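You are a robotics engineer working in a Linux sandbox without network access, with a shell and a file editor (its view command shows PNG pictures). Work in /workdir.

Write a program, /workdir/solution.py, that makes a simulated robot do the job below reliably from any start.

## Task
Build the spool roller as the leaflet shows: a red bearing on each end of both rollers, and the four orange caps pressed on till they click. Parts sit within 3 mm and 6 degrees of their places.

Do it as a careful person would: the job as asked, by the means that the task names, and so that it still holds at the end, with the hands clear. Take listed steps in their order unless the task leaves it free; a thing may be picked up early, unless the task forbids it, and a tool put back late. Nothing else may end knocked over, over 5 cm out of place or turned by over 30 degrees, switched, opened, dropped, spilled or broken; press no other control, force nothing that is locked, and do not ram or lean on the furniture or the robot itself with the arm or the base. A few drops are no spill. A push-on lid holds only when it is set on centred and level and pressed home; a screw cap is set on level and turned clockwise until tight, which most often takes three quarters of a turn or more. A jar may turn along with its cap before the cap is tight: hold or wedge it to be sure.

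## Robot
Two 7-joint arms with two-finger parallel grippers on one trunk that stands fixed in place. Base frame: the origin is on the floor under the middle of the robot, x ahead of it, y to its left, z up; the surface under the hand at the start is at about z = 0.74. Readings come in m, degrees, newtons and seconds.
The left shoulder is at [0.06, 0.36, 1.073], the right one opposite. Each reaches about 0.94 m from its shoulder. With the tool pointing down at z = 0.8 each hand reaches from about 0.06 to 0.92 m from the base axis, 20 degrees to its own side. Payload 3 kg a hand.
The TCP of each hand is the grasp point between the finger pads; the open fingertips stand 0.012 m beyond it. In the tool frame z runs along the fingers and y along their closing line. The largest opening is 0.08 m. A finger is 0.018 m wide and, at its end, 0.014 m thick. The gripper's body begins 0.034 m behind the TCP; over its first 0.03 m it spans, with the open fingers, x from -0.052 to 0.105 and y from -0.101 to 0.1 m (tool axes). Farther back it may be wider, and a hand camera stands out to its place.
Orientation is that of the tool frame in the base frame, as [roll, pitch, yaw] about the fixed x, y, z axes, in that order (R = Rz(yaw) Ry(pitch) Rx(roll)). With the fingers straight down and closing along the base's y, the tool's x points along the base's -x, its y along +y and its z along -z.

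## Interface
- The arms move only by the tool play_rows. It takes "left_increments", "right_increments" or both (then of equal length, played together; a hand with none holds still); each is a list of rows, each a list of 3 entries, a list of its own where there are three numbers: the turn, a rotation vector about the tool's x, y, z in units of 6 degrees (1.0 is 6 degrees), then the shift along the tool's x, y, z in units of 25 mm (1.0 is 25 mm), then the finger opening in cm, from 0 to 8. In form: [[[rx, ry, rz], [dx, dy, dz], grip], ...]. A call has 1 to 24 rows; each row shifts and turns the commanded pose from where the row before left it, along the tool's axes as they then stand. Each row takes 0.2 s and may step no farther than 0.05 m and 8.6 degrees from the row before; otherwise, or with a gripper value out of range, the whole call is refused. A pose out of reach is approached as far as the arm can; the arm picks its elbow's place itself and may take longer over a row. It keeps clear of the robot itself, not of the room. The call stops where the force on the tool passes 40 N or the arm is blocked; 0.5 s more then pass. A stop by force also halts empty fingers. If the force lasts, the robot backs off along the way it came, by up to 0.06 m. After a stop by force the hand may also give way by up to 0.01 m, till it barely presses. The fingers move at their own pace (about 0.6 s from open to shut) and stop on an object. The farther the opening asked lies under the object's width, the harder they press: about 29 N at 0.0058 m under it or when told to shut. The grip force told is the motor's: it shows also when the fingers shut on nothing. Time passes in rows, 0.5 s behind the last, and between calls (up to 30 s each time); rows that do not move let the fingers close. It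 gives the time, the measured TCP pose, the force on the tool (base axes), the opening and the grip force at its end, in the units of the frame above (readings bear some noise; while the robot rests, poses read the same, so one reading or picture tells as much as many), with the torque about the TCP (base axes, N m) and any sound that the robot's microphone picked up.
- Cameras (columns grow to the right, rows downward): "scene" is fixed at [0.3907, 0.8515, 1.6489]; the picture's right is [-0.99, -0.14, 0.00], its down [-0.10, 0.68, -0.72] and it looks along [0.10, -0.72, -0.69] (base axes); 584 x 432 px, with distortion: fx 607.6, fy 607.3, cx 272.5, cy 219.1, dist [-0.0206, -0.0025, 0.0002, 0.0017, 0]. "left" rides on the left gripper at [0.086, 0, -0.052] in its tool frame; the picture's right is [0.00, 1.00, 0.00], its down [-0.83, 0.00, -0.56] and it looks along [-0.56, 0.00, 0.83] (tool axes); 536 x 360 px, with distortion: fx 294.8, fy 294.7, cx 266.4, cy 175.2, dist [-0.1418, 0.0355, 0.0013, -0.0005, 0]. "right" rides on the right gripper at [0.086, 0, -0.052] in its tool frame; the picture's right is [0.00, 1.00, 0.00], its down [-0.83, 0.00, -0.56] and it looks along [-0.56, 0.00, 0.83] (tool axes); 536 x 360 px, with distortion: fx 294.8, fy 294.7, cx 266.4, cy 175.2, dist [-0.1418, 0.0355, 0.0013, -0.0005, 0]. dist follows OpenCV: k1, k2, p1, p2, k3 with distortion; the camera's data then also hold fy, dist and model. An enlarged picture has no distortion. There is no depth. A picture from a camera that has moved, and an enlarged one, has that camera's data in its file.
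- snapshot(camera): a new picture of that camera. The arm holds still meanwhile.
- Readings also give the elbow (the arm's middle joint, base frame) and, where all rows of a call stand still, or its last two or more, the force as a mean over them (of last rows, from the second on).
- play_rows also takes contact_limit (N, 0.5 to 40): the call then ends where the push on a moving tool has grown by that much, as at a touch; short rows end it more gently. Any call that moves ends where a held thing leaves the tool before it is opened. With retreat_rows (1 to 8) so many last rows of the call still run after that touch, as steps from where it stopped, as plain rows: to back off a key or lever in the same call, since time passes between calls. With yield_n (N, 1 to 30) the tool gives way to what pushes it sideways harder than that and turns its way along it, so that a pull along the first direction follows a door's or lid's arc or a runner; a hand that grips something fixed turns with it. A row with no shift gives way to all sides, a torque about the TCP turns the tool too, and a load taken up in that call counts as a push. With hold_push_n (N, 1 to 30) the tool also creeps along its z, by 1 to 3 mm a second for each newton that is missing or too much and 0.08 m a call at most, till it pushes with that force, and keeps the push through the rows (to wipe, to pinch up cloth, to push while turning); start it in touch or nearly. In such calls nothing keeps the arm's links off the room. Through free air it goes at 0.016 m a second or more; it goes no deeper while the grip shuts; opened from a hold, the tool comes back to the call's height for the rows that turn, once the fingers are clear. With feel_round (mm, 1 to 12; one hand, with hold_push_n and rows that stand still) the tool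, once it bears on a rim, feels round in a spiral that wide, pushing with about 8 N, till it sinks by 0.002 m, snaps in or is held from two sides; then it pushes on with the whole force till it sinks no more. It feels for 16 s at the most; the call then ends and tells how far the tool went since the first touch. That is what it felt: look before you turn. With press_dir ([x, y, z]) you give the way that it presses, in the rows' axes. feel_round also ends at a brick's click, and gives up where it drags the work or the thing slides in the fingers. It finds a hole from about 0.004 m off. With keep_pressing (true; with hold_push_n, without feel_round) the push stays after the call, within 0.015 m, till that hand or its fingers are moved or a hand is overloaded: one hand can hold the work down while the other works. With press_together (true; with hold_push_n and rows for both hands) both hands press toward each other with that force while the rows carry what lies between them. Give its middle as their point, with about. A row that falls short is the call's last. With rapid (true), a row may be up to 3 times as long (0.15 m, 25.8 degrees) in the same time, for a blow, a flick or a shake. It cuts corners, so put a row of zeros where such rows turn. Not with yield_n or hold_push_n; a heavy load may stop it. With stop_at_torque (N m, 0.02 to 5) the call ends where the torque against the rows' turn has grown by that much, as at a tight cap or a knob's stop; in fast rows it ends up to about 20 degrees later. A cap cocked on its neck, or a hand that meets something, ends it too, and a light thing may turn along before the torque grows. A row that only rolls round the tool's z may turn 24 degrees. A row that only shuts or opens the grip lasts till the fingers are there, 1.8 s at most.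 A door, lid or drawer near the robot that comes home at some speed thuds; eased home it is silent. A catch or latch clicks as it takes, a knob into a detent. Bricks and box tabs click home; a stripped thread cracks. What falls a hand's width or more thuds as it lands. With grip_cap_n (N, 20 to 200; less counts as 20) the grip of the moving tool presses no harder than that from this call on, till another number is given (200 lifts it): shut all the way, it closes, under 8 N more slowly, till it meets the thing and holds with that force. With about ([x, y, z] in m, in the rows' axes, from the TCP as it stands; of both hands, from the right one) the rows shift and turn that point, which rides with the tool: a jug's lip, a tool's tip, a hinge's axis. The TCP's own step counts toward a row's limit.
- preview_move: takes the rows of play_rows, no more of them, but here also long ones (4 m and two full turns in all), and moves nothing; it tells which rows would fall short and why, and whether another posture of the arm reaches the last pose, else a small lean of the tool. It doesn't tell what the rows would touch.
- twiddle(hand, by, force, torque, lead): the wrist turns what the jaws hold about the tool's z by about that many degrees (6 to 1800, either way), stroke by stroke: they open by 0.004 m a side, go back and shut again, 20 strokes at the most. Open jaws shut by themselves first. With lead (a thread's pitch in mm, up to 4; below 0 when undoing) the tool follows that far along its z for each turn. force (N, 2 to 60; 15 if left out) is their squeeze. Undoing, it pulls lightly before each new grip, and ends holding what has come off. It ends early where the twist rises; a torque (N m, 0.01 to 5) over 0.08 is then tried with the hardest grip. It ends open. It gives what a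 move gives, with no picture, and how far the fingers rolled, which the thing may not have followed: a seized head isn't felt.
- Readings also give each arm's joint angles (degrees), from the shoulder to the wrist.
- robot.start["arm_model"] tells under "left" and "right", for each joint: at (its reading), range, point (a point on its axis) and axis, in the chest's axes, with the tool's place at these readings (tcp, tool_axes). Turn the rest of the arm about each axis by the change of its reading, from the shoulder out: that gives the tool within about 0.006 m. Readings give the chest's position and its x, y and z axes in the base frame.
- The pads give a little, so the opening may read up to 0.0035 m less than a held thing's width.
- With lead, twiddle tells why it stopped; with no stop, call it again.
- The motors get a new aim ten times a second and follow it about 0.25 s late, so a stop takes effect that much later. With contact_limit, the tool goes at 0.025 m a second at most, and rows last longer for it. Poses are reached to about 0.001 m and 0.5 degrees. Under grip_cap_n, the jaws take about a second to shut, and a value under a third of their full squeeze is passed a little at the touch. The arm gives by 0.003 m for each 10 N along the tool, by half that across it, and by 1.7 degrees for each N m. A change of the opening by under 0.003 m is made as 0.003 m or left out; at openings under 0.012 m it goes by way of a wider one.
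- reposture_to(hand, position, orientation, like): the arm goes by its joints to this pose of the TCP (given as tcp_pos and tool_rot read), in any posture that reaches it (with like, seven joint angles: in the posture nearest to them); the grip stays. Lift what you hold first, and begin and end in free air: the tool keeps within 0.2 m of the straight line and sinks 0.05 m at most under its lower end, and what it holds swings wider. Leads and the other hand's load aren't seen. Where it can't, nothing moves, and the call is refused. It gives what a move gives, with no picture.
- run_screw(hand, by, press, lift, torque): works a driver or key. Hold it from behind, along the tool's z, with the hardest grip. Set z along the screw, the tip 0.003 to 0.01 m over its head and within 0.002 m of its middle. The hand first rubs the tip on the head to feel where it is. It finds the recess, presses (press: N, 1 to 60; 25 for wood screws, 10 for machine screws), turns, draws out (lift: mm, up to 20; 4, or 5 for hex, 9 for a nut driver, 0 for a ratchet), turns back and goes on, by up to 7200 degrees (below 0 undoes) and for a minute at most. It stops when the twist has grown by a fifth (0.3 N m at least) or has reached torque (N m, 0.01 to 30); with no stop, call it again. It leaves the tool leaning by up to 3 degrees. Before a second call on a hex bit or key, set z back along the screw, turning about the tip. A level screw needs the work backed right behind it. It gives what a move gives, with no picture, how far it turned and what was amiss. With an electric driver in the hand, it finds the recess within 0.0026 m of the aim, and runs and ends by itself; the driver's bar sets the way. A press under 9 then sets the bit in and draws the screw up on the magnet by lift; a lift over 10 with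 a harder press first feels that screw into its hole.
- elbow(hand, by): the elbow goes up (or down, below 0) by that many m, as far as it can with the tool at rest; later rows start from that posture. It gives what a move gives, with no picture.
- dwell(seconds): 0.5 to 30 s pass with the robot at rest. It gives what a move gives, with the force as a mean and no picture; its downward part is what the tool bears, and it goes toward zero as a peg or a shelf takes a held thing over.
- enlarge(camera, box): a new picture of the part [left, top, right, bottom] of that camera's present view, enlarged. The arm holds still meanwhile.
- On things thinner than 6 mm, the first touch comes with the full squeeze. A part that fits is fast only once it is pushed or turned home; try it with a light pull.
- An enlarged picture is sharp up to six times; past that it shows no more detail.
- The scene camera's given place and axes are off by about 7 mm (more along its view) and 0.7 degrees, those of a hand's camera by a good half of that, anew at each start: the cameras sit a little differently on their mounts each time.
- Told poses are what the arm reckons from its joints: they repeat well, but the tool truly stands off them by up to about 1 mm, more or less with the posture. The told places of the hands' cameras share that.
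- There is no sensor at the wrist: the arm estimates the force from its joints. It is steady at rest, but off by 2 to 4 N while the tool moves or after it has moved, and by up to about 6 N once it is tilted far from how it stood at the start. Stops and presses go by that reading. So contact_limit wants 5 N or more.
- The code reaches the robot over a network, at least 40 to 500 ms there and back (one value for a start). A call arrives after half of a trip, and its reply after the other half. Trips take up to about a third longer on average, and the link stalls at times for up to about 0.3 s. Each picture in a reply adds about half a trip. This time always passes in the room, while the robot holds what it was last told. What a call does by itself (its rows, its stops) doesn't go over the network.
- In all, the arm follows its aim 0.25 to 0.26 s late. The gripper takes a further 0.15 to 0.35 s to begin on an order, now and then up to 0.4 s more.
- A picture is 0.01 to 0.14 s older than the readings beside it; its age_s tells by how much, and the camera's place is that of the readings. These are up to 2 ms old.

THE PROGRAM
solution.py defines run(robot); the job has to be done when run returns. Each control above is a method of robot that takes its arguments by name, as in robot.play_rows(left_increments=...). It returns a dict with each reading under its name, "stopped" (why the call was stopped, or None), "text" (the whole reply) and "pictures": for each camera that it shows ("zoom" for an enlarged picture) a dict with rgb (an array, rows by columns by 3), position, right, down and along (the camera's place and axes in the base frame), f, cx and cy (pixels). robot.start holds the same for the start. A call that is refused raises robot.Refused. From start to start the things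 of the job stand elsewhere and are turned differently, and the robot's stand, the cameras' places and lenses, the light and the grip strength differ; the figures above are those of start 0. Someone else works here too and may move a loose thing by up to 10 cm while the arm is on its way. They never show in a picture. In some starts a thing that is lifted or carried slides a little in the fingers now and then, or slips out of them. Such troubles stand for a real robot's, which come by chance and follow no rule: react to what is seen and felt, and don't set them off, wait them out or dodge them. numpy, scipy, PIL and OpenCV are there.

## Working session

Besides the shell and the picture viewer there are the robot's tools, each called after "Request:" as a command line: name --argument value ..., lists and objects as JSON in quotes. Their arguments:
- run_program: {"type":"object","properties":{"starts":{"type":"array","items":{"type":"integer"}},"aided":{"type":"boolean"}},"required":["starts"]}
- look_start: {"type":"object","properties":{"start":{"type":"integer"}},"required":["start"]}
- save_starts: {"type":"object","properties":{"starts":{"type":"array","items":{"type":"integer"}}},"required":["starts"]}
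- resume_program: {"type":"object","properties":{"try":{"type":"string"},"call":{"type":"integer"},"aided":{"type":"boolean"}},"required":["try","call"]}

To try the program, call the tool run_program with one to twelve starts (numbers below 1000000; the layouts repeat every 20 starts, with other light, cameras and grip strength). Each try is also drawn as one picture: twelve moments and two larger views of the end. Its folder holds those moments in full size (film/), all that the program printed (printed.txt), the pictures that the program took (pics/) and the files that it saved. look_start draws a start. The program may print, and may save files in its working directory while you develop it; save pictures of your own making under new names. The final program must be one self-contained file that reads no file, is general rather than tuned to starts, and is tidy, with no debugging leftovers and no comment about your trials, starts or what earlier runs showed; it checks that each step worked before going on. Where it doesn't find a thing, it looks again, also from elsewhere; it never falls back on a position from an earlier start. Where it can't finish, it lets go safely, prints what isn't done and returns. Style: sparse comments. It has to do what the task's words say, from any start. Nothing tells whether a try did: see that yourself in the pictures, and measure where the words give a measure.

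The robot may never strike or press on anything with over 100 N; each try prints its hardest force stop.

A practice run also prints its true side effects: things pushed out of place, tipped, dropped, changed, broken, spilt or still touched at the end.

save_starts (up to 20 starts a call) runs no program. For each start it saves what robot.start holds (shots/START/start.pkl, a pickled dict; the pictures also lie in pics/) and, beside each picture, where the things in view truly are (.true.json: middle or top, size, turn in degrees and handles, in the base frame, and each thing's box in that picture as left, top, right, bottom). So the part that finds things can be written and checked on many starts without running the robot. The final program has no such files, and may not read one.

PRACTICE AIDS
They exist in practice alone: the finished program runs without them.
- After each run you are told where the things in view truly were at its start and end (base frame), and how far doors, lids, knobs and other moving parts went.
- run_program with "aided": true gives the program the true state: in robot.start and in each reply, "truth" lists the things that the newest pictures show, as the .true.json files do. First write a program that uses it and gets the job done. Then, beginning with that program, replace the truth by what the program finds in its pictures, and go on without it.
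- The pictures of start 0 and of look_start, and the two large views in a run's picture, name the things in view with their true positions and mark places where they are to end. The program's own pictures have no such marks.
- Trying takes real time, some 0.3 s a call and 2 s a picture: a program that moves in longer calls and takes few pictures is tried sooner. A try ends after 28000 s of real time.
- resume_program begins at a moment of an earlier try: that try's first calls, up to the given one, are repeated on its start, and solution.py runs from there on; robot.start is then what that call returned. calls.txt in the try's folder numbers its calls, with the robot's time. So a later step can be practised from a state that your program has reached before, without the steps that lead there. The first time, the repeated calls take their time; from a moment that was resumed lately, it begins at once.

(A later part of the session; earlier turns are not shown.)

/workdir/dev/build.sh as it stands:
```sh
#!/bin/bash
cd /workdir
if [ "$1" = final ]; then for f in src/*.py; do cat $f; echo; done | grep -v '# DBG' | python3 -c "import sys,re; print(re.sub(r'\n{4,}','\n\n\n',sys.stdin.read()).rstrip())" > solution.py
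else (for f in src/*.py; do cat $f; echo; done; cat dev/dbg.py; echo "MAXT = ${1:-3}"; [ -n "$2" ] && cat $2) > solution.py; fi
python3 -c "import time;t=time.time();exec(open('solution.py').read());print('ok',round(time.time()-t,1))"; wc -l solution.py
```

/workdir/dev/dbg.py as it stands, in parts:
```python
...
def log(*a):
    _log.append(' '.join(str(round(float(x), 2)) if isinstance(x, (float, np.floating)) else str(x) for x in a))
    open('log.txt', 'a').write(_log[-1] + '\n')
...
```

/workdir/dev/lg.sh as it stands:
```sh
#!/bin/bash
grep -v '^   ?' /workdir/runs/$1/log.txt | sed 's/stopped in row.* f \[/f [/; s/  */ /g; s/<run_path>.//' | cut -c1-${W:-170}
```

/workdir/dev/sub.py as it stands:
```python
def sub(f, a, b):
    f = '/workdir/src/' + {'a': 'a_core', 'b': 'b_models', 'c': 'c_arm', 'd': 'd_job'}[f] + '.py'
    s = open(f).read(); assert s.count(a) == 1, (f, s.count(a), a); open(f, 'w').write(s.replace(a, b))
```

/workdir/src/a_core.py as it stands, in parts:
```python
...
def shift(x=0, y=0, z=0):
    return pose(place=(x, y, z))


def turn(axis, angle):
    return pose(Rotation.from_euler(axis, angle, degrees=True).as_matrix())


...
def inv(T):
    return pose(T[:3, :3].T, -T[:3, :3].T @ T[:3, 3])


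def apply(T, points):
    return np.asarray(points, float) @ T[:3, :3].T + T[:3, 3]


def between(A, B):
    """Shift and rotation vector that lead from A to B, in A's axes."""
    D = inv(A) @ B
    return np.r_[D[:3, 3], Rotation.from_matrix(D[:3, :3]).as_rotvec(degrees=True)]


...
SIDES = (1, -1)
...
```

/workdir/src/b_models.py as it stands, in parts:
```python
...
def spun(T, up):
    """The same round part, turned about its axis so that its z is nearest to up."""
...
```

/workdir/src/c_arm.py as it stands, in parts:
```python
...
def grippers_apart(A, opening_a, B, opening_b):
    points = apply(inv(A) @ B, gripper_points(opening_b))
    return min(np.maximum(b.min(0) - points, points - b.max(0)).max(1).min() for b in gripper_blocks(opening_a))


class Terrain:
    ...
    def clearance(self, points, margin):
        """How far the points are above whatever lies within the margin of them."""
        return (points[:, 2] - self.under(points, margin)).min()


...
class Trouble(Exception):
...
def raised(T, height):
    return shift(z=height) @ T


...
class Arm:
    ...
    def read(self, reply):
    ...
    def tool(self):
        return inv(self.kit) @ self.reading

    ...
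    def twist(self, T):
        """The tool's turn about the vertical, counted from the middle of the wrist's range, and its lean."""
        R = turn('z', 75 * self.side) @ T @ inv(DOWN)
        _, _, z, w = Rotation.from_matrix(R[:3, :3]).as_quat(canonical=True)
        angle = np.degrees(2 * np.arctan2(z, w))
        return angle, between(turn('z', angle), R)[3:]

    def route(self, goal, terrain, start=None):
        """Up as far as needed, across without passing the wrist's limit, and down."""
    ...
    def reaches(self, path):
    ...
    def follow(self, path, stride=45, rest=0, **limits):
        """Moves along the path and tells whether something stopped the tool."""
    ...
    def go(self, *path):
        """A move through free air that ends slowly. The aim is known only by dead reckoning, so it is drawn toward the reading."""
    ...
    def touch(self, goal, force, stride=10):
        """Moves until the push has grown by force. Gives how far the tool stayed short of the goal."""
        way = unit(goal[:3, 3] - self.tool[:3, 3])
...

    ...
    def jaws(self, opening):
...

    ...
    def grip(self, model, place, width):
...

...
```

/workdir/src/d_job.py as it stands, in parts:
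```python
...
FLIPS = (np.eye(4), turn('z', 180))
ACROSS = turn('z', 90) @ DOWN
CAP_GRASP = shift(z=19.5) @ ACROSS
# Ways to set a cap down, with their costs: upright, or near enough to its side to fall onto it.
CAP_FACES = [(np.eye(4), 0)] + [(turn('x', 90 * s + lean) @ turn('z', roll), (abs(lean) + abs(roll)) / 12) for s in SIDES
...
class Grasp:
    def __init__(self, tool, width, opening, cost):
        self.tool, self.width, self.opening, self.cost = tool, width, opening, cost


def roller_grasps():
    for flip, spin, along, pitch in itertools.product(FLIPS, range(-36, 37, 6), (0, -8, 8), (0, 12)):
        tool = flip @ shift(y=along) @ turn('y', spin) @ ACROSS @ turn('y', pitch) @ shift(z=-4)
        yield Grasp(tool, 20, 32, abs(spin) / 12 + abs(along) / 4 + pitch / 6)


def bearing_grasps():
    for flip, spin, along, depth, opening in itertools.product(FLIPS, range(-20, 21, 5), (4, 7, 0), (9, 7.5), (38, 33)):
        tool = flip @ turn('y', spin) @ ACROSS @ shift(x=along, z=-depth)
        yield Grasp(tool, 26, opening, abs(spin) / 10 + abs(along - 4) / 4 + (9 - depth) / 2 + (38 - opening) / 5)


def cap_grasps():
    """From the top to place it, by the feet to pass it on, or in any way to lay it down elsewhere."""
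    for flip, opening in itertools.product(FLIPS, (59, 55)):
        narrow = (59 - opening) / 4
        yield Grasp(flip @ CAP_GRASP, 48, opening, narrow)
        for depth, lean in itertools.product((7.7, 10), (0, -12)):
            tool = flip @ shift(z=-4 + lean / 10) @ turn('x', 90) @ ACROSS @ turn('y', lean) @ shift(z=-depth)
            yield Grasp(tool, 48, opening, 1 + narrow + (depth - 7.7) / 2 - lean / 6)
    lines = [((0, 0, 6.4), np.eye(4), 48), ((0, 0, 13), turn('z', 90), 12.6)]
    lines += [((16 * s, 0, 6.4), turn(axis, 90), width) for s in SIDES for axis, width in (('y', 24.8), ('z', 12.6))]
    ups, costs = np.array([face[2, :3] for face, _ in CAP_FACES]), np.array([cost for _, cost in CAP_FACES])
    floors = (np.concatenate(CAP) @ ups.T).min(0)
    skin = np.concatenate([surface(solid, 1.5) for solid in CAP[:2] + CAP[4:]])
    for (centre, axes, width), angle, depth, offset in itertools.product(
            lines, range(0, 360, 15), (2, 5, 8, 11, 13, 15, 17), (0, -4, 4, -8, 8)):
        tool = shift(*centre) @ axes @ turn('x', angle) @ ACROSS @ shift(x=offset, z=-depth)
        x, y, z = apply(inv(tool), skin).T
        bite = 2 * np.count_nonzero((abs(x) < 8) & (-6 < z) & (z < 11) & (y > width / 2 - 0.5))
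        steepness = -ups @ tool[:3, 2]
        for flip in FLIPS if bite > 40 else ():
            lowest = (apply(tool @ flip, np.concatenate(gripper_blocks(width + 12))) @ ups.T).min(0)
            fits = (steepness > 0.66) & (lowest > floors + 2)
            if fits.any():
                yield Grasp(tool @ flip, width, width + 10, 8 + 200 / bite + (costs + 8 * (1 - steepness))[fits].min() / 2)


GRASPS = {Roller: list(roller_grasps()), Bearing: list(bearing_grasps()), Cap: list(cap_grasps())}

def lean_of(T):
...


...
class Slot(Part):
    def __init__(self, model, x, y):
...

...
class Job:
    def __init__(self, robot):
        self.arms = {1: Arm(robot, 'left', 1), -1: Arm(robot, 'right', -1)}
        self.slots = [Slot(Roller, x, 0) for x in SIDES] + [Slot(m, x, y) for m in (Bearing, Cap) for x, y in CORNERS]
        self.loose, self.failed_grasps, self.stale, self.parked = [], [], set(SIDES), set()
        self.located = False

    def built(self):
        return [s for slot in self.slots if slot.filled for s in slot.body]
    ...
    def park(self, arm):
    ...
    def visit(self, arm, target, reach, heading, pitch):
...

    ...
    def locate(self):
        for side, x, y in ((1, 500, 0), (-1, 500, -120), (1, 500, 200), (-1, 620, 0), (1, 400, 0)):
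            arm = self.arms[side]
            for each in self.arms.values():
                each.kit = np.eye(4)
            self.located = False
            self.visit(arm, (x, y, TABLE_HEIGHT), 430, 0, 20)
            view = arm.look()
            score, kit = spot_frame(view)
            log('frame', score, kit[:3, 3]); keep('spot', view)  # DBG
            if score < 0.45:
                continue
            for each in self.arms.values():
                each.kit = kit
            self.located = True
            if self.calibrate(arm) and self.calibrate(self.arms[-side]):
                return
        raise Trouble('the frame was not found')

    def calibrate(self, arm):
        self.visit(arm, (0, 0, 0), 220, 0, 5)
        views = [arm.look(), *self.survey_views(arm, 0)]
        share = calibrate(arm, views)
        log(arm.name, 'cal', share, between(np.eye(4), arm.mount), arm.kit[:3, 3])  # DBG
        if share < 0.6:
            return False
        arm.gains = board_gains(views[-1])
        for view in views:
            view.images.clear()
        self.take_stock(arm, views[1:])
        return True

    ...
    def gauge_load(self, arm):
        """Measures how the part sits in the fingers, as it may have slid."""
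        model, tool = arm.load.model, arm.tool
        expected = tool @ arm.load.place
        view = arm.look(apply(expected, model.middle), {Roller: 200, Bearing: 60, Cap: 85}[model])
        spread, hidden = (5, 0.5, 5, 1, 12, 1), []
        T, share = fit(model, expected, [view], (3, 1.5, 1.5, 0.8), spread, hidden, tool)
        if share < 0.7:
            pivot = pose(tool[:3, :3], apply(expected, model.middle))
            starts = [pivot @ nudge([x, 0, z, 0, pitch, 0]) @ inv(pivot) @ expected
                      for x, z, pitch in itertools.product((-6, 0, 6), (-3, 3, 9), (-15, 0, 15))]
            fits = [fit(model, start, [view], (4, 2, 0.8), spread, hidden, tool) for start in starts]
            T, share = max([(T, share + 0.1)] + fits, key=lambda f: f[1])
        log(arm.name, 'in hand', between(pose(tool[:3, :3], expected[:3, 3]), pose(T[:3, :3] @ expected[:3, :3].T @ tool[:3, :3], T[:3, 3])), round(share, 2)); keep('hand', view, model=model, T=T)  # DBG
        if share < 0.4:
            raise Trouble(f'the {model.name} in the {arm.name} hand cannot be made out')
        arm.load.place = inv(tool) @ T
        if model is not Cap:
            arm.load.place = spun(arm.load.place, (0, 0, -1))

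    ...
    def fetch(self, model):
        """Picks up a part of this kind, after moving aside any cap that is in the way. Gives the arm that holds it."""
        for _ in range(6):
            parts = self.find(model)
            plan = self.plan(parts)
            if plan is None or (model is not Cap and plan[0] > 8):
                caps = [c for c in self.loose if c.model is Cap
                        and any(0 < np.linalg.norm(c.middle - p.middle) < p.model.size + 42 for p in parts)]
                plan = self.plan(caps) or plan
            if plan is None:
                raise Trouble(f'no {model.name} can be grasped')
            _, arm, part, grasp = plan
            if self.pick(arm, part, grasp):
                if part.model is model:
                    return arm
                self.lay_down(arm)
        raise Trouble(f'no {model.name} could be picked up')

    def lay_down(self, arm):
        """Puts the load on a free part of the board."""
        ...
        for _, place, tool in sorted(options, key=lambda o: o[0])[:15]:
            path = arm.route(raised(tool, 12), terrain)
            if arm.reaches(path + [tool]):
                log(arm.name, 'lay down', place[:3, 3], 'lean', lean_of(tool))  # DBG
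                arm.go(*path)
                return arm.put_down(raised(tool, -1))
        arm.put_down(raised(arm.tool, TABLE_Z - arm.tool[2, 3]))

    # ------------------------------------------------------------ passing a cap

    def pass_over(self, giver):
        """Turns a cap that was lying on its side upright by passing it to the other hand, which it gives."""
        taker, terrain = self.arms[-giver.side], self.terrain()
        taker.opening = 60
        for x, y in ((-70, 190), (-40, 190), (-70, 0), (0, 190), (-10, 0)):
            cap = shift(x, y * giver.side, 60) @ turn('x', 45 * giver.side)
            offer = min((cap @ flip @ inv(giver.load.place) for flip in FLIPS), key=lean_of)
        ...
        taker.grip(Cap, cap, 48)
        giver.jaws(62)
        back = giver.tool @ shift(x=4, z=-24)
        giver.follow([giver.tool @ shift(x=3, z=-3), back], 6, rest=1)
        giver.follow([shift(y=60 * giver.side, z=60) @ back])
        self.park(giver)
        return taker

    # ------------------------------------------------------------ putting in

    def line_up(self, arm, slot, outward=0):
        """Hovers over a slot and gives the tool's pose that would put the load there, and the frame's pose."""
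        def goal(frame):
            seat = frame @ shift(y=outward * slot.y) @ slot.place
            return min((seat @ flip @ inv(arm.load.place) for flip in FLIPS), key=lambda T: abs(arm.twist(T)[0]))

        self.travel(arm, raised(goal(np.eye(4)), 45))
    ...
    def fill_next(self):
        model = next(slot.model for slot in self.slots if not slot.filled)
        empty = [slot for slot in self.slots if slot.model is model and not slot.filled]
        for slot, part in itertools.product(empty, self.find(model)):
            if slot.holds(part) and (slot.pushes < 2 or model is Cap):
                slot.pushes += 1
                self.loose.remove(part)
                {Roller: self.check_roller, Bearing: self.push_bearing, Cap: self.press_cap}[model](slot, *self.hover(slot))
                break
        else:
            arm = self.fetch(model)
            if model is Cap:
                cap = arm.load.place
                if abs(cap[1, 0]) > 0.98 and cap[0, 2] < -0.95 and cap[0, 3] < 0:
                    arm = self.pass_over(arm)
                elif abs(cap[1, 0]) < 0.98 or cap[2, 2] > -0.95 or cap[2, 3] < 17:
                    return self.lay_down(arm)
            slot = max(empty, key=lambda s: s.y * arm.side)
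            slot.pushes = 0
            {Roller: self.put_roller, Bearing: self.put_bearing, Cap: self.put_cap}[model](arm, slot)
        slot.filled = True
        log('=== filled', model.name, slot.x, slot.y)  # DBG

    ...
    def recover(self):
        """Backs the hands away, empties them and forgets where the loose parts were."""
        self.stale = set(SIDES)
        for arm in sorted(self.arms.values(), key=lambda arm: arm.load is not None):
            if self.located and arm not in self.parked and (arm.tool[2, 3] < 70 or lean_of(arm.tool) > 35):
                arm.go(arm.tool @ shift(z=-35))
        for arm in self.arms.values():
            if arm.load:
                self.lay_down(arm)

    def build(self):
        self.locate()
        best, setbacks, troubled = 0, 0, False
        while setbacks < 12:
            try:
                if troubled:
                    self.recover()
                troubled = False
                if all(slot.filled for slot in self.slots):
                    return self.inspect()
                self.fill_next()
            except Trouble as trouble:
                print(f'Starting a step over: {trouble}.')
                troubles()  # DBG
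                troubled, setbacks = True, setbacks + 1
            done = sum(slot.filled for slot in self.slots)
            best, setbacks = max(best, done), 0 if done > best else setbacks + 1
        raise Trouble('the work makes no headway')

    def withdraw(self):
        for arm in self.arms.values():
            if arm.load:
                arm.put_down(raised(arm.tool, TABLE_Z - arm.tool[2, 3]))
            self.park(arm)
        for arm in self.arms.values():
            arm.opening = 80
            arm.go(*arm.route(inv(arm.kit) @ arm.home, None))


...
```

```bash
cd /workdir/dev; python3 - <<'E'
from sub import sub
sub('d', """        yield Grasp(tool, 26, opening, abs(spin) / 10 + abs(along - 4) / 4 + (9 - depth) / 2 + (38 - opening) / 5)
""", """        yield Grasp(tool, 26, opening, abs(spin) / 10 + abs(along - 4) / 4 + (9 - depth) / 2 + (38 - opening) / 5)
    for face, spin, opening in itertools.product((90, -90), range(0, 360, 15), (38, 33)):
        yield Grasp(turn('y', spin) @ turn('x', face) @ ACROSS @ shift(z=-9.4), 26, opening, 3 + (38 - opening) / 5)
""")
s = open('../src/d_job.py').read()
a = s.index("    # ------------------------------------------------------------ passing a cap")
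b = s.index("    # ------------------------------------------------------------ putting in")
s = s[:a] + '''    # ------------------------------------------------------------ passing over

    def offer(self, giver, taker, grasp):
        """Holds the load out at a slant and brings the other hand near. Gives the pose in which that hand would take it."""
        load, terrain = giver.load, self.terrain()
        holds = [load.place] if load.model is Cap else [spun(load.place, (0, s, 0)) for s in SIDES]
        for x, y in ((-70, 190), (-40, 190), (-70, 0), (0, 190), (-10, 0), (-70, 100), (40, 0)):
            places = [shift(x, y * giver.side) @ turn('x', 45 * giver.side) @ flip for flip in FLIPS]
            give = min((P @ inv(H) for P in places for H in holds), key=lambda T: lean_of(T) + abs(giver.twist(T)[0]) / 10)
            take = max((P @ grasp.tool for P in places), key=lambda T: T[1, 0] * taker.side)
            points = np.concatenate([apply(give, giver.points), apply(take, taker.points)])
            give, take = (raised(T, 14 - terrain.clearance(points, 10)) for T in (give, take))
            giving = giver.route(give, terrain)
            taking = taker.route(shift(y=70 * taker.side) @ take @ shift(z=-45), terrain) + [take @ shift(z=-35)]
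            if giver.reaches(giving):
                giver.go(*giving)
                if taker.reaches(taking + [take]):
                    log('pass at', x, y, giver.joints)  # DBG
                    self.parked.discard(taker)
                    taker.go(*taking)
                    return take
        raise Trouble(f'there is no place to pass a {load.model.name}')

    def pass_over(self, giver):
        """Turns a part that was lying on its side upright by passing it to the other hand, which it gives."""
        taker, model = self.arms[-giver.side], giver.load.model
        grasp = GRASPS[model][0]
        taker.opening = grasp.opening
        take = self.offer(giver, taker, grasp)
        self.gauge_load(giver)
        place = giver.tool @ giver.load.place
        if model is Bearing:
            place = spun(place, -take[:3, 2])
        take = min((place @ flip @ grasp.tool for flip in FLIPS), key=lambda T: abs(between(T, take)[5]))
        for _ in range(5 if model is Cap else 2):
            if min(grippers_apart(giver.tool, giver.width, take, w) for w in (grasp.width, grasp.opening)) > 0.8:
                break
            take = take @ shift(z=-1)
        else:
            raise Trouble(f'the {model.name} leaves no room for the other hand')
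        taker.go(take @ shift(z=-18))
        if taker.touch(take, 8) > 2.5:
            raise Trouble(f'the hands met before the {model.name} was reached')
        taker.grip(model, place, grasp.width)
        giver.jaws(grasp.width + (14 if model is Cap else 5))
        aside = 3 if model is Cap else 0
        back = giver.tool @ shift(x=aside, z=-24)
        giver.follow([giver.tool @ shift(x=aside, z=-3), back], 6, rest=1)
        giver.follow([shift(y=60 * giver.side, z=60) @ back])
        self.park(giver)
        return taker

''' + s[b:]
open('../src/d_job.py', 'w').write(s)
sub('d', """            if model is Cap:
                cap = arm.load.place
                if abs(cap[1, 0]) > 0.98 and cap[0, 2] < -0.95 and cap[0, 3] < 0:
                    arm = self.pass_over(arm)
                elif abs(cap[1, 0]) < 0.98 or cap[2, 2] > -0.95 or cap[2, 3] < 17:
                    return self.lay_down(arm)
""", """            if grasp.then == 'lay down':
                return self.lay_down(arm)
            if grasp.then == 'pass over':
                arm = self.pass_over(arm)
""")
sub('d', "            arm = self.fetch(model)\n", "            arm, grasp = self.fetch(model)\n")
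sub('d', """                if part.model is model:
                    return arm
""", """                if part.model is model:
                    return arm, grasp
""")
sub('d', '''after moving aside any cap that is in the way. Gives the arm that holds it."""''', '''after moving aside any cap that is in the way."""''')
sub('d', """    def __init__(self, tool, width, opening, cost):
        self.tool, self.width, self.opening, self.cost = tool, width, opening, cost
""", """    def __init__(self, tool, width, opening, cost, then='put in'):
        self.tool, self.width, self.opening, self.cost, self.then = tool, width, opening, cost, then
""")
sub('d', "26, opening, 3 + (38 - opening) / 5)", "26, opening, 3 + (38 - opening) / 5, 'pass over')")
sub('d', "1 + narrow + (depth - 7.7) / 2 - lean / 6)", "1 + narrow + (depth - 7.7) / 2 - lean / 6, 'pass over')")
sub('d', """                yield Grasp(tool @ flip, width, width + 10, 8 + 200 / bite + (costs + 8 * (1 - steepness))[fits].min() / 2)
""", """                cost = 8 + 200 / bite + (costs + 8 * (1 - steepness))[fits].min() / 2
                yield Grasp(tool @ flip, width, width + 10, cost, 'lay down')
""")
sub('d', "(0, -8, 8), (0, 12))", "(0, -8, 8), (0, 12))")
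sub('d', "FLIPS, range(-20, 21, 5), (4, 7, 0)", "FLIPS, (0, 5, -5, 10, -10, 15, -15, 20, -20), (4, 7, 0)")
sub('d', """CAP_GRASP = shift(z=19.5) @ ACROSS
""", "")
sub('d', "flip @ CAP_GRASP, 48", "flip @ shift(z=19.5) @ ACROSS, 48")
sub('d', """GRASPS = {Roller""", """# The first grasp of a bearing or a cap is the plain one from above.
GRASPS = {Roller""")
# frame lost -> locate again
sub('d', """        if share < 0.4:
            raise Trouble('the frame cannot be made out')
""", """        if share < 0.4:
            self.lost = True
            raise Trouble('the frame cannot be made out')
""")
sub('d', """        self.located = False

    def built""", """        self.located, self.lost = False, True

    def built""")
sub('d', """            if self.calibrate(arm) and self.calibrate(self.arms[-side]):
                return
""", """            if self.calibrate(arm) and self.calibrate(self.arms[-side]):
                self.lost = False
                return
""")
sub('d', """        self.locate()
        best,""", """        best,""")
sub('d', """                troubled = False
                if all(""", """                troubled = False
                if self.lost:
                    self.locate()
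                if all(""")
sub('d', """        self.visit(arm, (0, 0, 0), 220, 0, 5)
""", """        arm.opening = 80
        self.visit(arm, (0, 0, 0), 220, 0, 5)
""")
sub('d', """                arm.go(arm.tool @ shift(z=-35))
""", """                arm.follow([arm.tool @ shift(z=-40)], 8, rest=1)
""")
E
cat > x_drop.py <<'E'
import os
_seed = int(os.path.basename(os.getcwd()).split('start')[-1]) if 'start' in os.getcwd() else None
_orig_follow = Arm.follow
_state = {}
def _follow(self, path, stride=45, rest=0, **limits):
    if self.load and not limits and len(path) > 4 and _state['left'].get(self.load.model.name):
        _state['left'][self.load.model.name] -= 1
        k = _state['rng'].integers(1, len(path) - 1)
        _orig_follow(self, path[:k], stride)
        log('DROP', self.load.model.name, self.tool[:3, 3])
        name = self.load.model.name
        self.jaws(self.width + 8)
        self.jaws(0)
        raise Trouble(f'test drop of a {name}')
    return _orig_follow(self, path, stride, rest, **limits)
Arm.follow = _follow
_run = run
def run(robot):
    _state['rng'] = np.random.default_rng(int(robot.start['pictures']['scene']['rgb'].sum()) % 100000)
    _state['left'] = dict(DROPS)
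    job = Job(robot)
    job.slots = [s for s in job.slots if s.model.name in KINDS]
    if 'cap' not in KINDS:
        job.slots += [Slot(Cap, 1, 1)]
        fill = job.fill_next
        def fill_next():
            if all(s.filled for s in job.slots[:-1]): raise SystemExit
            fill()
        job.fill_next = fill_next
    try:
        job.build()
    except SystemExit: print('test done')
    except Trouble as t: print('gave up', t)
    job.recover(); job.withdraw()
DROPS = {'roller': 1, 'bearing': 2}; KINDS = ('roller', 'bearing')
E
cd ..; dev/build.sh 8 dev/x_drop.py
```

```text
ok 0.9
1470 solution.py
```

Request:
run_program --starts '[200,201,202,203,204,205,206,219]' --aided true

```text
start 200: the program ran to its end; ended at 879 s after 685 calls; force stops 0; side effects: none; picture: runs/023_start200/film.png
truly, at the start (base frame, m): white roller middle [0.66, 0.125, 0.771], turned -178.0 degrees; white roller middle [0.66, -0.285, 0.771], turned -178.0 degrees; red ball bearing middle [0.585, 0.07, 0.765], turned -180.0 degrees; red ball bearing middle [0.585, 0.15, 0.765], turned -180.0 degrees; red ball bearing middle [0.585, -0.23, 0.765], turned -180.0 degrees; red ball bearing middle [0.585, -0.31, 0.765], turned -180.0 degrees; orange bearing cap middle [0.452, 0.064, 0.757], turned -158.0 degrees; orange bearing cap middle [0.489, 0.222, 0.758], turned 58.0 degrees; orange bearing cap middle [0.537, -0.241, 0.758], turned 161.0 degrees; orange bearing cap middle [0.486, -0.316, 0.758], turned -37.0 degrees; black roller frame middle [0.58, -0.08, 0.769], turned -90.0 degrees; spool roller kit board middle [0.58, -0.08, 0.753], turned -90.0 degrees; blue cloth middle [0.764, 0.365, 0.763], its own corners [[0.687, 0.389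, 0.741], [0.694, 0.276, 0.747], [0.841, 0.399, 0.741], [0.748, 0.427, 0.758]], 21% lying open; leaflet middle [0.876, -0.1, 0.873], turned -106.0 degrees
truly, at the end (base frame, m): white roller middle [0.622, -0.079, 0.78], turned 180.0 degrees; white roller middle [0.732, -0.169, 0.754], turned 164.0 degrees; red ball bearing middle [0.585, 0.07, 0.765], turned -179.0 degrees; red ball bearing middle [0.585, 0.15, 0.765], turned -179.0 degrees; red ball bearing middle [0.585, -0.23, 0.765], turned -179.0 degrees; red ball bearing middle [0.585, -0.31, 0.765], turned -179.0 degrees; orange bearing cap middle [0.452, 0.064, 0.757], turned -158.0 degrees; orange bearing cap middle [0.489, 0.222, 0.758], turned 59.0 degrees; orange bearing cap middle [0.537, -0.241, 0.758], turned 161.0 degrees; orange bearing cap middle [0.486, -0.316, 0.758], turned -37.0 degrees; black roller frame middle [0.58, -0.08, 0.769], turned -90.0 degrees; spool roller kit board middle [0.58, -0.08, 0.753], turned -90.0 degrees; blue cloth middle [0.764, 0.365, 0.763], its own corners [[0.687, 0.389, 0.741], [0.694, 0.276, 0.747], [0.841, 0.399, 0.741], [0.748, 0.427, 0.758]], 21% lying open; leaflet middle [0.877, -0.1, 0.873], turned -106.0 degrees
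Starting a step over: test drop of a roller.
Starting a step over: no roller was found.
Starting a step over: no roller was found.
Starting a step over: no roller was found.
Starting a step over: no roller was found.
Starting a step over: no roller was found.
Starting a step over: no roller was found.
gave up the work makes no headway

start 201: the program ran to its end; ended at 365 s after 217 calls; force stops 0; side effects: none; picture: runs/023_start201/film.png
truly, at the start (base frame, m): white roller middle [0.51, 0.075, 0.771], turned -178.0 degrees; white roller middle [0.51, -0.335, 0.771], turned -178.0 degrees; red ball bearing middle [0.435, 0.02, 0.765], turned 180.0 degrees; red ball bearing middle [0.435, 0.1, 0.765], turned 180.0 degrees; red ball bearing middle [0.435, -0.28, 0.765], turned 180.0 degrees; red ball bearing middle [0.435, -0.36, 0.765], turned 180.0 degrees; orange bearing cap middle [0.296, -0.131, 0.753], turned 179.0 degrees; orange bearing cap middle [0.417, 0.176, 0.758], turned 96.0 degrees; orange bearing cap middle [0.334, -0.289, 0.758], turned -88.0 degrees; orange bearing cap middle [0.31, -0.349, 0.758], turned 170.0 degrees; black roller frame middle [0.43, -0.13, 0.769], turned -90.0 degrees; spool roller kit board middle [0.43, -0.13, 0.753], turned -90.0 degrees; leaflet middle [0.716, -0.126, 0.873], turned -95.0 degrees; blue cloth middle [0.614, 0.315, 0.763], its own corners [[0.537, 0.339, 0.741], [0.544, 0.226, 0.747], [0.691, 0.349, 0.741], [0.598, 0.377, 0.758]], 21% lying open
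truly, at the end (base frame, m): white roller middle [0.472, -0.129, 0.78], turned -180.0 degrees; white roller middle [0.575, -0.227, 0.754], turned -4.0 degrees; red ball bearing middle [0.435, 0.02, 0.765], turned -180.0 degrees; red ball bearing middle [0.435, 0.1, 0.765], turned 0.0 degrees; red ball bearing middle [0.435, -0.28, 0.765], turned -180.0 degrees; red ball bearing middle [0.435, -0.36, 0.765], turned -180.0 degrees; orange bearing cap middle [0.296, -0.131, 0.753], turned 180.0 degrees; orange bearing cap middle [0.417, 0.176, 0.758], turned 97.0 degrees; orange bearing cap middle [0.334, -0.289, 0.758], turned -89.0 degrees; orange bearing cap middle [0.31, -0.349, 0.758], turned 170.0 degrees; black roller frame middle [0.43, -0.13, 0.769], turned -90.0 degrees; spool roller kit board middle [0.43, -0.13, 0.753], turned -90.0 degrees; leaflet middle [0.716, -0.126, 0.873], turned -95.0 degrees; blue cloth middle [0.614, 0.315, 0.763], its own corners [[0.537, 0.339, 0.741], [0.544, 0.226, 0.747], [0.691, 0.349, 0.741], [0.598, 0.377, 0.758]], 21% lying open
Starting a step over: test drop of a roller.
Starting a step over: no roller can be grasped.
Starting a step over: no roller can be grasped.
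Starting a step over: no roller can be grasped.
Starting a step over: no roller can be grasped.
Starting a step over: no roller can be grasped.
Starting a step over: no roller can be grasped.
gave up the work makes no headway

start 202: the program ran to its end; ended at 576 s after 449 calls; force stops 0; side effects: none; picture: runs/023_start202/film.png
truly, at the start (base frame, m): white roller middle [0.56, 0.175, 0.771], turned -178.0 degrees; white roller middle [0.56, -0.235, 0.771], turned -178.0 degrees; red ball bearing middle [0.485, 0.12, 0.765], turned -180.0 degrees; red ball bearing middle [0.485, 0.2, 0.765], turned -180.0 degrees; red ball bearing middle [0.485, -0.18, 0.765], turned -180.0 degrees; red ball bearing middle [0.485, -0.26, 0.765], turned -180.0 degrees; orange bearing cap middle [0.342, 0.084, 0.754], turned 180.0 degrees; orange bearing cap middle [0.355, 0.226, 0.758], turned -146.0 degrees; orange bearing cap middle [0.366, -0.189, 0.758], turned 179.0 degrees; orange bearing cap middle [0.333, -0.336, 0.753], turned 178.0 degrees; leaflet middle [0.766, -0.143, 0.873], turned -102.0 degrees; black roller frame middle [0.48, -0.03, 0.769], turned -90.0 degrees; blue cloth middle [0.664, 0.415, 0.763], its own corners [[0.587, 0.439, 0.741], [0.594, 0.326, 0.747], [0.741, 0.449, 0.741], [0.648, 0.477, 0.758]], 21% lying open; spool roller kit board middle [0.48, -0.03, 0.753], turned -90.0 degrees
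truly, at the end (base frame, m): white roller middle [0.438, -0.031, 0.78], turned 180.0 degrees; white roller middle [0.522, -0.031, 0.78], turned 180.0 degrees; red ball bearing middle [0.438, 0.019, 0.78], turned -12.0 degrees; red ball bearing middle [0.522, 0.019, 0.78], turned 12.0 degrees; red ball bearing middle [0.438, -0.079, 0.78], turned -180.0 degrees; red ball bearing middle [0.522, -0.08, 0.78], turned 178.0 degrees; orange bearing cap middle [0.342, 0.084, 0.754], turned 180.0 degrees; orange bearing cap middle [0.355, 0.226, 0.758], turned -147.0 degrees; orange bearing cap middle [0.366, -0.189, 0.758], turned 179.0 degrees; orange bearing cap middle [0.333, -0.336, 0.753], turned 178.0 degrees; leaflet middle [0.766, -0.143, 0.873], turned -102.0 degrees; black roller frame middle [0.48, -0.03, 0.769], turned -90.0 degrees; spool roller kit board middle [0.48, -0.03, 0.753], turned -90.0 degrees; blue cloth middle [0.664, 0.415, 0.763], its own corners [[0.587, 0.439, 0.741], [0.594, 0.326, 0.747], [0.741, 0.449, 0.741], [0.648, 0.477, 0.758]], 21% lying open
Starting a step over: test drop of a roller.
Starting a step over: test drop of a bearing.
Starting a step over: test drop of a bearing.
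Starting a step over: the bearing is not home.
Starting a step over: no bearing can be grasped.
Starting a step over: a bearing is no longer where it was.
Starting a step over: no bearing can be grasped.
Starting a step over: the bearing has turned in the fingers.
test done

start 203: the program ran to its end; ended at 337 s after 217 calls; force stops 0; side effects: none; picture: runs/023_start203/film.png
truly, at the start (base frame, m): white roller middle [0.51, 0.125, 0.771], turned -177.0 degrees; white roller middle [0.51, -0.285, 0.771], turned -177.0 degrees; red ball bearing middle [0.435, 0.07, 0.765], turned -179.0 degrees; red ball bearing middle [0.435, 0.15, 0.765], turned -179.0 degrees; red ball bearing middle [0.435, -0.23, 0.765], turned -179.0 degrees; red ball bearing middle [0.435, -0.31, 0.765], turned -179.0 degrees; orange bearing cap middle [0.309, 0.083, 0.758], turned 171.0 degrees; orange bearing cap middle [0.435, 0.181, 0.758], turned 82.0 degrees; orange bearing cap middle [0.28, -0.239, 0.752], turned 142.0 degrees; orange bearing cap middle [0.324, -0.314, 0.758], turned 121.0 degrees; black roller frame middle [0.43, -0.08, 0.769], turned -90.0 degrees; blue cloth middle [0.614, 0.365, 0.763], its own corners [[0.537, 0.389, 0.741], [0.544, 0.276, 0.747], [0.691, 0.399, 0.741], [0.598, 0.427, 0.758]], 21% lying open; spool roller kit board middle [0.43, -0.08, 0.753], turned -90.0 degrees; leaflet middle [0.722, 0.007, 0.873], turned -82.0 degrees
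truly, at the end (base frame, m): white roller middle [0.472, -0.08, 0.78], turned 180.0 degrees; white roller middle [0.526, -0.184, 0.766], turned 156.0 degrees; red ball bearing middle [0.435, 0.07, 0.765], turned 174.0 degrees; red ball bearing middle [0.435, 0.15, 0.765], turned 0.0 degrees; red ball bearing middle [0.435, -0.23, 0.765], turned 174.0 degrees; red ball bearing middle [0.435, -0.31, 0.765], turned 174.0 degrees; orange bearing cap middle [0.309, 0.083, 0.758], turned 171.0 degrees; orange bearing cap middle [0.435, 0.181, 0.758], turned 82.0 degrees; orange bearing cap middle [0.28, -0.239, 0.752], turned 142.0 degrees; orange bearing cap middle [0.324, -0.314, 0.758], turned 122.0 degrees; black roller frame middle [0.43, -0.08, 0.769], turned -90.0 degrees; blue cloth middle [0.614, 0.365, 0.763], its own corners [[0.537, 0.389, 0.741], [0.544, 0.276, 0.747], [0.691, 0.399, 0.741], [0.598, 0.427, 0.758]], 21% lying open; spool roller kit board middle [0.43, -0.08, 0.753], turned -90.0 degrees; leaflet middle [0.722, 0.007, 0.873], turned -82.0 degrees
Starting a step over: test drop of a roller.
Starting a step over: no roller can be grasped.
Starting a step over: no roller can be grasped.
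Starting a step over: no roller can be grasped.
Starting a step over: no roller can be grasped.
Starting a step over: no roller can be grasped.
Starting a step over: no roller can be grasped.
gave up the work makes no headway

start 204: the program ran to its end; ended at 404 s after 308 calls; force stops 0; side effects: none; picture: runs/023_start204/film.png
truly, at the start (base frame, m): white roller middle [0.61, 0.275, 0.771], turned -178.0 degrees; white roller middle [0.61, -0.135, 0.771], turned -178.0 degrees; red ball bearing middle [0.535, 0.22, 0.765], turned 180.0 degrees; red ball bearing middle [0.535, 0.3, 0.765], turned 180.0 degrees; red ball bearing middle [0.535, -0.08, 0.765], turned 180.0 degrees; red ball bearing middle [0.535, -0.16, 0.765], turned 180.0 degrees; orange bearing cap middle [0.451, 0.187, 0.758], turned 21.0 degrees; orange bearing cap middle [0.442, 0.327, 0.758], turned -132.0 degrees; orange bearing cap middle [0.481, -0.095, 0.758], turned -151.0 degrees; orange bearing cap middle [0.487, -0.209, 0.758], turned 12.0 degrees; black roller frame middle [0.53, 0.07, 0.769], turned -90.0 degrees; leaflet middle [0.795, -0.01, 0.873], turned -93.0 degrees; spool roller kit board middle [0.53, 0.07, 0.753], turned -90.0 degrees; blue cloth middle [0.714, 0.515, 0.763], its own corners [[0.637, 0.538, 0.741], [0.644, 0.426, 0.747], [0.791, 0.549, 0.741], [0.698, 0.576, 0.758]], 21% lying open
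truly, at the end (base frame, m): white roller middle [0.565, 0.071, 0.798], turned -133.0 degrees; white roller middle [0.571, 0.053, 0.782], turned 19.0 degrees; red ball bearing middle [0.535, 0.22, 0.765], turned 177.0 degrees; red ball bearing middle [0.535, 0.3, 0.765], turned 177.0 degrees; red ball bearing middle [0.535, -0.08, 0.765], turned 177.0 degrees; red ball bearing middle [0.535, -0.16, 0.765], turned 177.0 degrees; orange bearing cap middle [0.451, 0.187, 0.758], turned 21.0 degrees; orange bearing cap middle [0.442, 0.327, 0.758], turned -132.0 degrees; orange bearing cap middle [0.481, -0.095, 0.758], turned -152.0 degrees; orange bearing cap middle [0.487, -0.209, 0.758], turned 12.0 degrees; black roller frame middle [0.531, 0.07, 0.769], turned -90.0 degrees; leaflet middle [0.795, -0.01, 0.873], turned -93.0 degrees; spool roller kit board middle [0.53, 0.07, 0.753], turned -90.0 degrees; blue cloth middle [0.714, 0.515, 0.763], its own corners [[0.637, 0.538, 0.741], [0.644, 0.426, 0.747], [0.791, 0.549, 0.741], [0.698, 0.576, 0.758]], 21% lying open
Starting a step over: test drop of a roller.
Starting a step over: the roller does not go into its notches.
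Starting a step over: a roller is no longer where it was.
Starting a step over: the roller does not go into its notches.
Starting a step over: the roller has turned in the fingers.
Starting a step over: the roller has turned in the fingers.
gave up the work makes no headway

start 205: the program ran to its end; ended at 551 s after 389 calls; force stops 0; side effects: none; picture: runs/023_start205/film.png
truly, at the start (base frame, m): white roller middle [0.61, 0.125, 0.771], turned -178.0 degrees; white roller middle [0.61, -0.285, 0.771], turned -178.0 degrees; red ball bearing middle [0.535, 0.07, 0.765], turned 180.0 degrees; red ball bearing middle [0.535, 0.15, 0.765], turned 180.0 degrees; red ball bearing middle [0.535, -0.23, 0.765], turned 180.0 degrees; red ball bearing middle [0.535, -0.31, 0.765], turned 180.0 degrees; orange bearing cap middle [0.519, 0.021, 0.758], turned 89.0 degrees; orange bearing cap middle [0.434, 0.166, 0.758], turned -76.0 degrees; orange bearing cap middle [0.422, -0.24, 0.758], turned 6.0 degrees; orange bearing cap middle [0.481, -0.345, 0.758], turned 85.0 degrees; leaflet middle [0.824, -0.135, 0.873], turned -84.0 degrees; black roller frame middle [0.53, -0.08, 0.769], turned -90.0 degrees; spool roller kit board middle [0.53, -0.08, 0.753], turned -90.0 degrees; blue cloth middle [0.714, 0.365, 0.763], its own corners [[0.637, 0.389, 0.741], [0.644, 0.276, 0.747], [0.791, 0.399, 0.741], [0.698, 0.427, 0.758]], 21% lying open
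truly, at the end (base frame, m): white roller middle [0.444, 0.05, 0.766], turned 136.0 degrees; white roller middle [0.572, -0.167, 0.774], turned 7.0 degrees; red ball bearing middle [0.535, 0.07, 0.765], turned -6.0 degrees; red ball bearing middle [0.535, 0.15, 0.765], turned -6.0 degrees; red ball bearing middle [0.535, -0.23, 0.765], turned -6.0 degrees; red ball bearing middle [0.535, -0.31, 0.765], turned -6.0 degrees; orange bearing cap middle [0.545, 0.036, 0.758], turned 90.0 degrees; orange bearing cap middle [0.434, 0.166, 0.758], turned -78.0 degrees; orange bearing cap middle [0.422, -0.24, 0.758], turned 6.0 degrees; orange bearing cap middle [0.481, -0.345, 0.758], turned 87.0 degrees; leaflet middle [0.824, -0.135, 0.873], turned -84.0 degrees; black roller frame middle [0.53, -0.08, 0.769], turned -90.0 degrees; spool roller kit board middle [0.53, -0.08, 0.753], turned -90.0 degrees; blue cloth middle [0.714, 0.365, 0.763], its own corners [[0.637, 0.389, 0.741], [0.644, 0.276, 0.747], [0.791, 0.399, 0.741], [0.698, 0.427, 0.758]], 21% lying open
Starting a step over: test drop of a roller.
Starting a step over: the roller does not go into its notches.
Starting a step over: the roller does not go into its notches.
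Starting a step over: the left arm cannot reach its goal.
Starting a step over: the roller does not go into its notches.
Starting a step over: the roller does not go into its notches.
gave up the work makes no headway

start 206: the program ran to its end; ended at 418 s after 267 calls; force stops 0; side effects: none; picture: runs/023_start206/film.png
truly, at the start (base frame, m): white roller middle [0.66, 0.175, 0.771], turned -179.0 degrees; white roller middle [0.66, -0.235, 0.771], turned -179.0 degrees; red ball bearing middle [0.585, 0.12, 0.765], turned 179.0 degrees; red ball bearing middle [0.585, 0.2, 0.765], turned 179.0 degrees; red ball bearing middle [0.585, -0.18, 0.765], turned 179.0 degrees; red ball bearing middle [0.585, -0.26, 0.765], turned 179.0 degrees; orange bearing cap middle [0.462, 0.074, 0.758], turned 129.0 degrees; orange bearing cap middle [0.444, 0.264, 0.755], turned -180.0 degrees; orange bearing cap middle [0.5, -0.195, 0.758], turned 176.0 degrees; orange bearing cap middle [0.623, -0.276, 0.758], turned 177.0 degrees; black roller frame middle [0.58, -0.03, 0.769], turned -90.0 degrees; spool roller kit board middle [0.58, -0.03, 0.753], turned -90.0 degrees; blue cloth middle [0.764, 0.415, 0.763], its own corners [[0.687, 0.439, 0.741], [0.694, 0.326, 0.747], [0.841, 0.449, 0.741], [0.748, 0.477, 0.758]], 21% lying open; leaflet middle [0.88, -0.067, 0.873], turned -93.0 degrees
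truly, at the end (base frame, m): white roller middle [0.538, -0.031, 0.78], turned -180.0 degrees; white roller middle [0.622, -0.031, 0.78], turned -180.0 degrees; red ball bearing middle [0.622, 0.019, 0.78], turned 176.0 degrees; red ball bearing middle [0.538, 0.019, 0.78], turned 171.0 degrees; red ball bearing middle [0.622, -0.079, 0.78], turned 85.0 degrees; red ball bearing middle [0.538, -0.079, 0.78], turned 169.0 degrees; orange bearing cap middle [0.462, 0.074, 0.758], turned 129.0 degrees; orange bearing cap middle [0.444, 0.264, 0.755], turned -180.0 degrees; orange bearing cap middle [0.5, -0.195, 0.758], turned 176.0 degrees; orange bearing cap middle [0.623, -0.276, 0.758], turned 178.0 degrees; black roller frame middle [0.58, -0.03, 0.769], turned -90.0 degrees; spool roller kit board middle [0.58, -0.03, 0.753], turned -90.0 degrees; blue cloth middle [0.764, 0.415, 0.763], its own corners [[0.687, 0.439, 0.741], [0.694, 0.326, 0.747], [0.841, 0.449, 0.741], [0.748, 0.477, 0.758]], 21% lying open; leaflet middle [0.88, -0.067, 0.873], turned -93.0 degrees
Starting a step over: test drop of a roller.
Starting a step over: test drop of a bearing.
Starting a step over: test drop of a bearing.
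test done

start 219: the program ran to its end; ended at 654 s after 458 calls; force stops 5, the hardest at 40 N; side effects: none; picture: runs/023_start219/film.png
truly, at the start (base frame, m): white roller middle [0.51, 0.225, 0.771], turned -179.0 degrees; white roller middle [0.51, -0.185, 0.771], turned -179.0 degrees; red ball bearing middle [0.435, 0.17, 0.765], turned 179.0 degrees; red ball bearing middle [0.435, 0.25, 0.765], turned 179.0 degrees; red ball bearing middle [0.435, -0.13, 0.765], turned 179.0 degrees; red ball bearing middle [0.435, -0.21, 0.765], turned 179.0 degrees; orange bearing cap middle [0.299, 0.111, 0.756], turned 155.0 degrees; orange bearing cap middle [0.402, 0.29, 0.758], turned -82.0 degrees; orange bearing cap middle [0.36, -0.13, 0.764], turned -90.0 degrees; orange bearing cap middle [0.34, -0.257, 0.758], turned -147.0 degrees; leaflet middle [0.709, -0.071, 0.873], turned -86.0 degrees; blue cloth middle [0.614, 0.465, 0.763], its own corners [[0.537, 0.489, 0.741], [0.544, 0.376, 0.747], [0.691, 0.499, 0.741], [0.598, 0.527, 0.758]], 21% lying open; black roller frame middle [0.43, 0.02, 0.769], turned -90.0 degrees; spool roller kit board middle [0.43, 0.02, 0.753], turned -90.0 degrees
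truly, at the end (base frame, m): white roller middle [0.388, 0.019, 0.78], turned 180.0 degrees; white roller middle [0.472, 0.019, 0.78], turned -180.0 degrees; red ball bearing middle [0.471, 0.069, 0.78], turned -33.0 degrees; red ball bearing middle [0.387, 0.069, 0.78], turned 109.0 degrees; red ball bearing middle [0.472, -0.032, 0.78], turned -174.0 degrees; red ball bearing middle [0.357, -0.2, 0.756], turned -24.0 degrees; orange bearing cap middle [0.299, 0.111, 0.756], turned 154.0 degrees; orange bearing cap middle [0.402, 0.29, 0.758], turned -83.0 degrees; orange bearing cap middle [0.36, -0.13, 0.764], turned -90.0 degrees; orange bearing cap middle [0.34, -0.257, 0.758], turned -148.0 degrees; leaflet middle [0.709, -0.071, 0.873], turned -86.0 degrees; blue cloth middle [0.614, 0.465, 0.763], its own corners [[0.537, 0.489, 0.741], [0.544, 0.376, 0.747], [0.691, 0.499, 0.741], [0.598, 0.527, 0.758]], 21% lying open; black roller frame middle [0.43, 0.02, 0.769], turned -90.0 degrees; spool roller kit board middle [0.43, 0.02, 0.753], turned -90.0 degrees
Starting a step over: test drop of a roller.
Starting a step over: test drop of a bearing.
Starting a step over: test drop of a bearing.
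Starting a step over: the bearing is not home.
Starting a step over: the bearing is not home.
Starting a step over: the bearing leaves no room for the other hand.
Starting a step over: the bearing leaves no room for the other hand.
Starting a step over: a bearing is no longer where it was.
Starting a step over: the bearing leaves no room for the other hand.
gave up too many
```

```bash
cd /workdir; for s in 203 204 205; do echo == $s; W=120 dev/lg.sh 023_start$s | sed -n '/DROP/,$p' | grep -v "sees bearing\|sees cap\|truth\|heard None\|at grasp\|left frame\|right frame" | head -${N:-17}; done
```

```text
== 203
DROP roller [ 60.18 -102.9 63.57]
TROUBLE Trouble: test drop of a roller
left sees roller [ 79.89 205.18 19.34] tilt 90.0 [-0.2 0.2 -0. ]
right sees roller [ 95.84 -103.24 13.9 ] tilt 89.0 [ 0.2 1.5 -1.5]
plan left roller [ 79.89 205.18 19.34] cost 2.3 1.0 lean 12 twist -15
left recheck [-0.46 0.17 -0.01 -1.51 -0.16 0.24] 0.95 0.76
left grip roller w 18.9 for 20
left in hand [-0.14 -0.16 1.55 -0.05 0.17 0.14] 0.89
left roller short -0.17 [ 0.05 -0.03 0.17 -0. -0.08 0.18]
left offset roller [-0.29 -0.1 -0.18 0.53 -0. -0.29] 0.98
=== filled roller 1 0
TROUBLE Trouble: no roller can be grasped
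right sees roller [ 96.47 -103.01 12.88] tilt 90.0 [ 0.8 1.8 -2.5]
TROUBLE Trouble: no roller can be grasped
right sees roller [ 96.28 -102.95 13.08] tilt 90.0 [ 0.6 1.8 -2.3]
TROUBLE Trouble: no roller can be grasped
right sees roller [ 96.33 -102.24 13.25] tilt 89.0 [ 0.7 2.5 -2.1]
== 204
DROP roller [ 47.74 -35.42 70.57]
TROUBLE Trouble: test drop of a roller
left sees roller [ 79.5 205.74 19.04] tilt 89.0 [ 0.2 0.8 -0.1]
plan left roller [ 79.5 205.74 19.04] cost 2.3 1.0 lean 12 twist -15
left recheck [ 0.54 -0.59 0.01 0.42 -0.21 -0.21] 0.92 0.85
left grip roller w 18.8 for 20
left in hand [-0.6 -0.6 3.06 -0.02 2.24 0.64] 0.71
left go error [-0.24 1.31 -3.57 -0.03 -0.68 0.04]
left roller short 16.94 [ 0.49 -0.68 -17.01 0.17 0.62 0.04]
left roller short 15.98 [ -0.98 -0. -15.95 -0.23 -0.08 0.04]
left roller short 16.98 [ -0.82 0.2 -16.96 0.17 -0.08 -0.06]
left in hand [ -0.2 0.76 -3.32 0.14 -23.51 -0.63] 0.91
left go error [ 1.78 1. -3.51 -0.5 -0.39 -0.36]
left roller short 18.0 [ 7.39 -0.48 -16.46 -0.09 0.01 0.11]
left roller short 18.73 [ 6.16 -0.08 -17.69 0.34 0.01 0.3 ]
left roller short 18.92 [ 6.79 0.22 -17.66 0.2 -0.19 -0.36]
left roller short 17.72 [ 6.54 -0.39 -16.47 -0.15 0.31 0.02]
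== 205
DROP roller [ 48.19 -33.78 71.48]
TROUBLE Trouble: test drop of a roller
left sees roller [ 80.56 205.53 18.13] tilt 88.0 [ 1.2 -0. -0.5]
right sees roller [ 42.35 -64.61 34.02] tilt 86.0 [-0.2 0.1 2.5]
plan left roller [ 80.56 205.53 18.13] cost 2.3 1.0 lean 12 twist -14
left recheck [-0.12 -0.78 0.06 -0.69 -1.23 -1.18] 0.87 0.86
left grip roller w 19.1 for 20
left in hand [ 0.77 -0.26 1.35 -0.2 1.58 0.14] 0.91
left go error [ 0.74 1.41 -4.49 0.01 -0.37 0.12]
left roller short 20.86 [ 2.3 2.01 -20.75 -0.11 -0.27 -0.18]
left roller short 22.65 [ -0.97 -0.09 -22.64 -0.11 -0.07 -0.18]
left roller short 23.45 [ -1.2 0.21 -23.43 0.41 0.04 0.32]
left in hand [ -0.18 0.24 -0.45 0.02 -18.31 0.14] 0.97
left go error [ 1.9 0.75 -4.84 -0.48 -0.47 -0.31]
left roller short 23.68 [ 9.36 1.46 -21.72 0.19 0.63 -0.21]
left roller short 25.19 [ 6.97 0.36 -24.2 -0.29 -0.27 0.08]
left roller short 25.88 [ 7.26 -0.54 -24.84 0.08 0.23 0.17]
```

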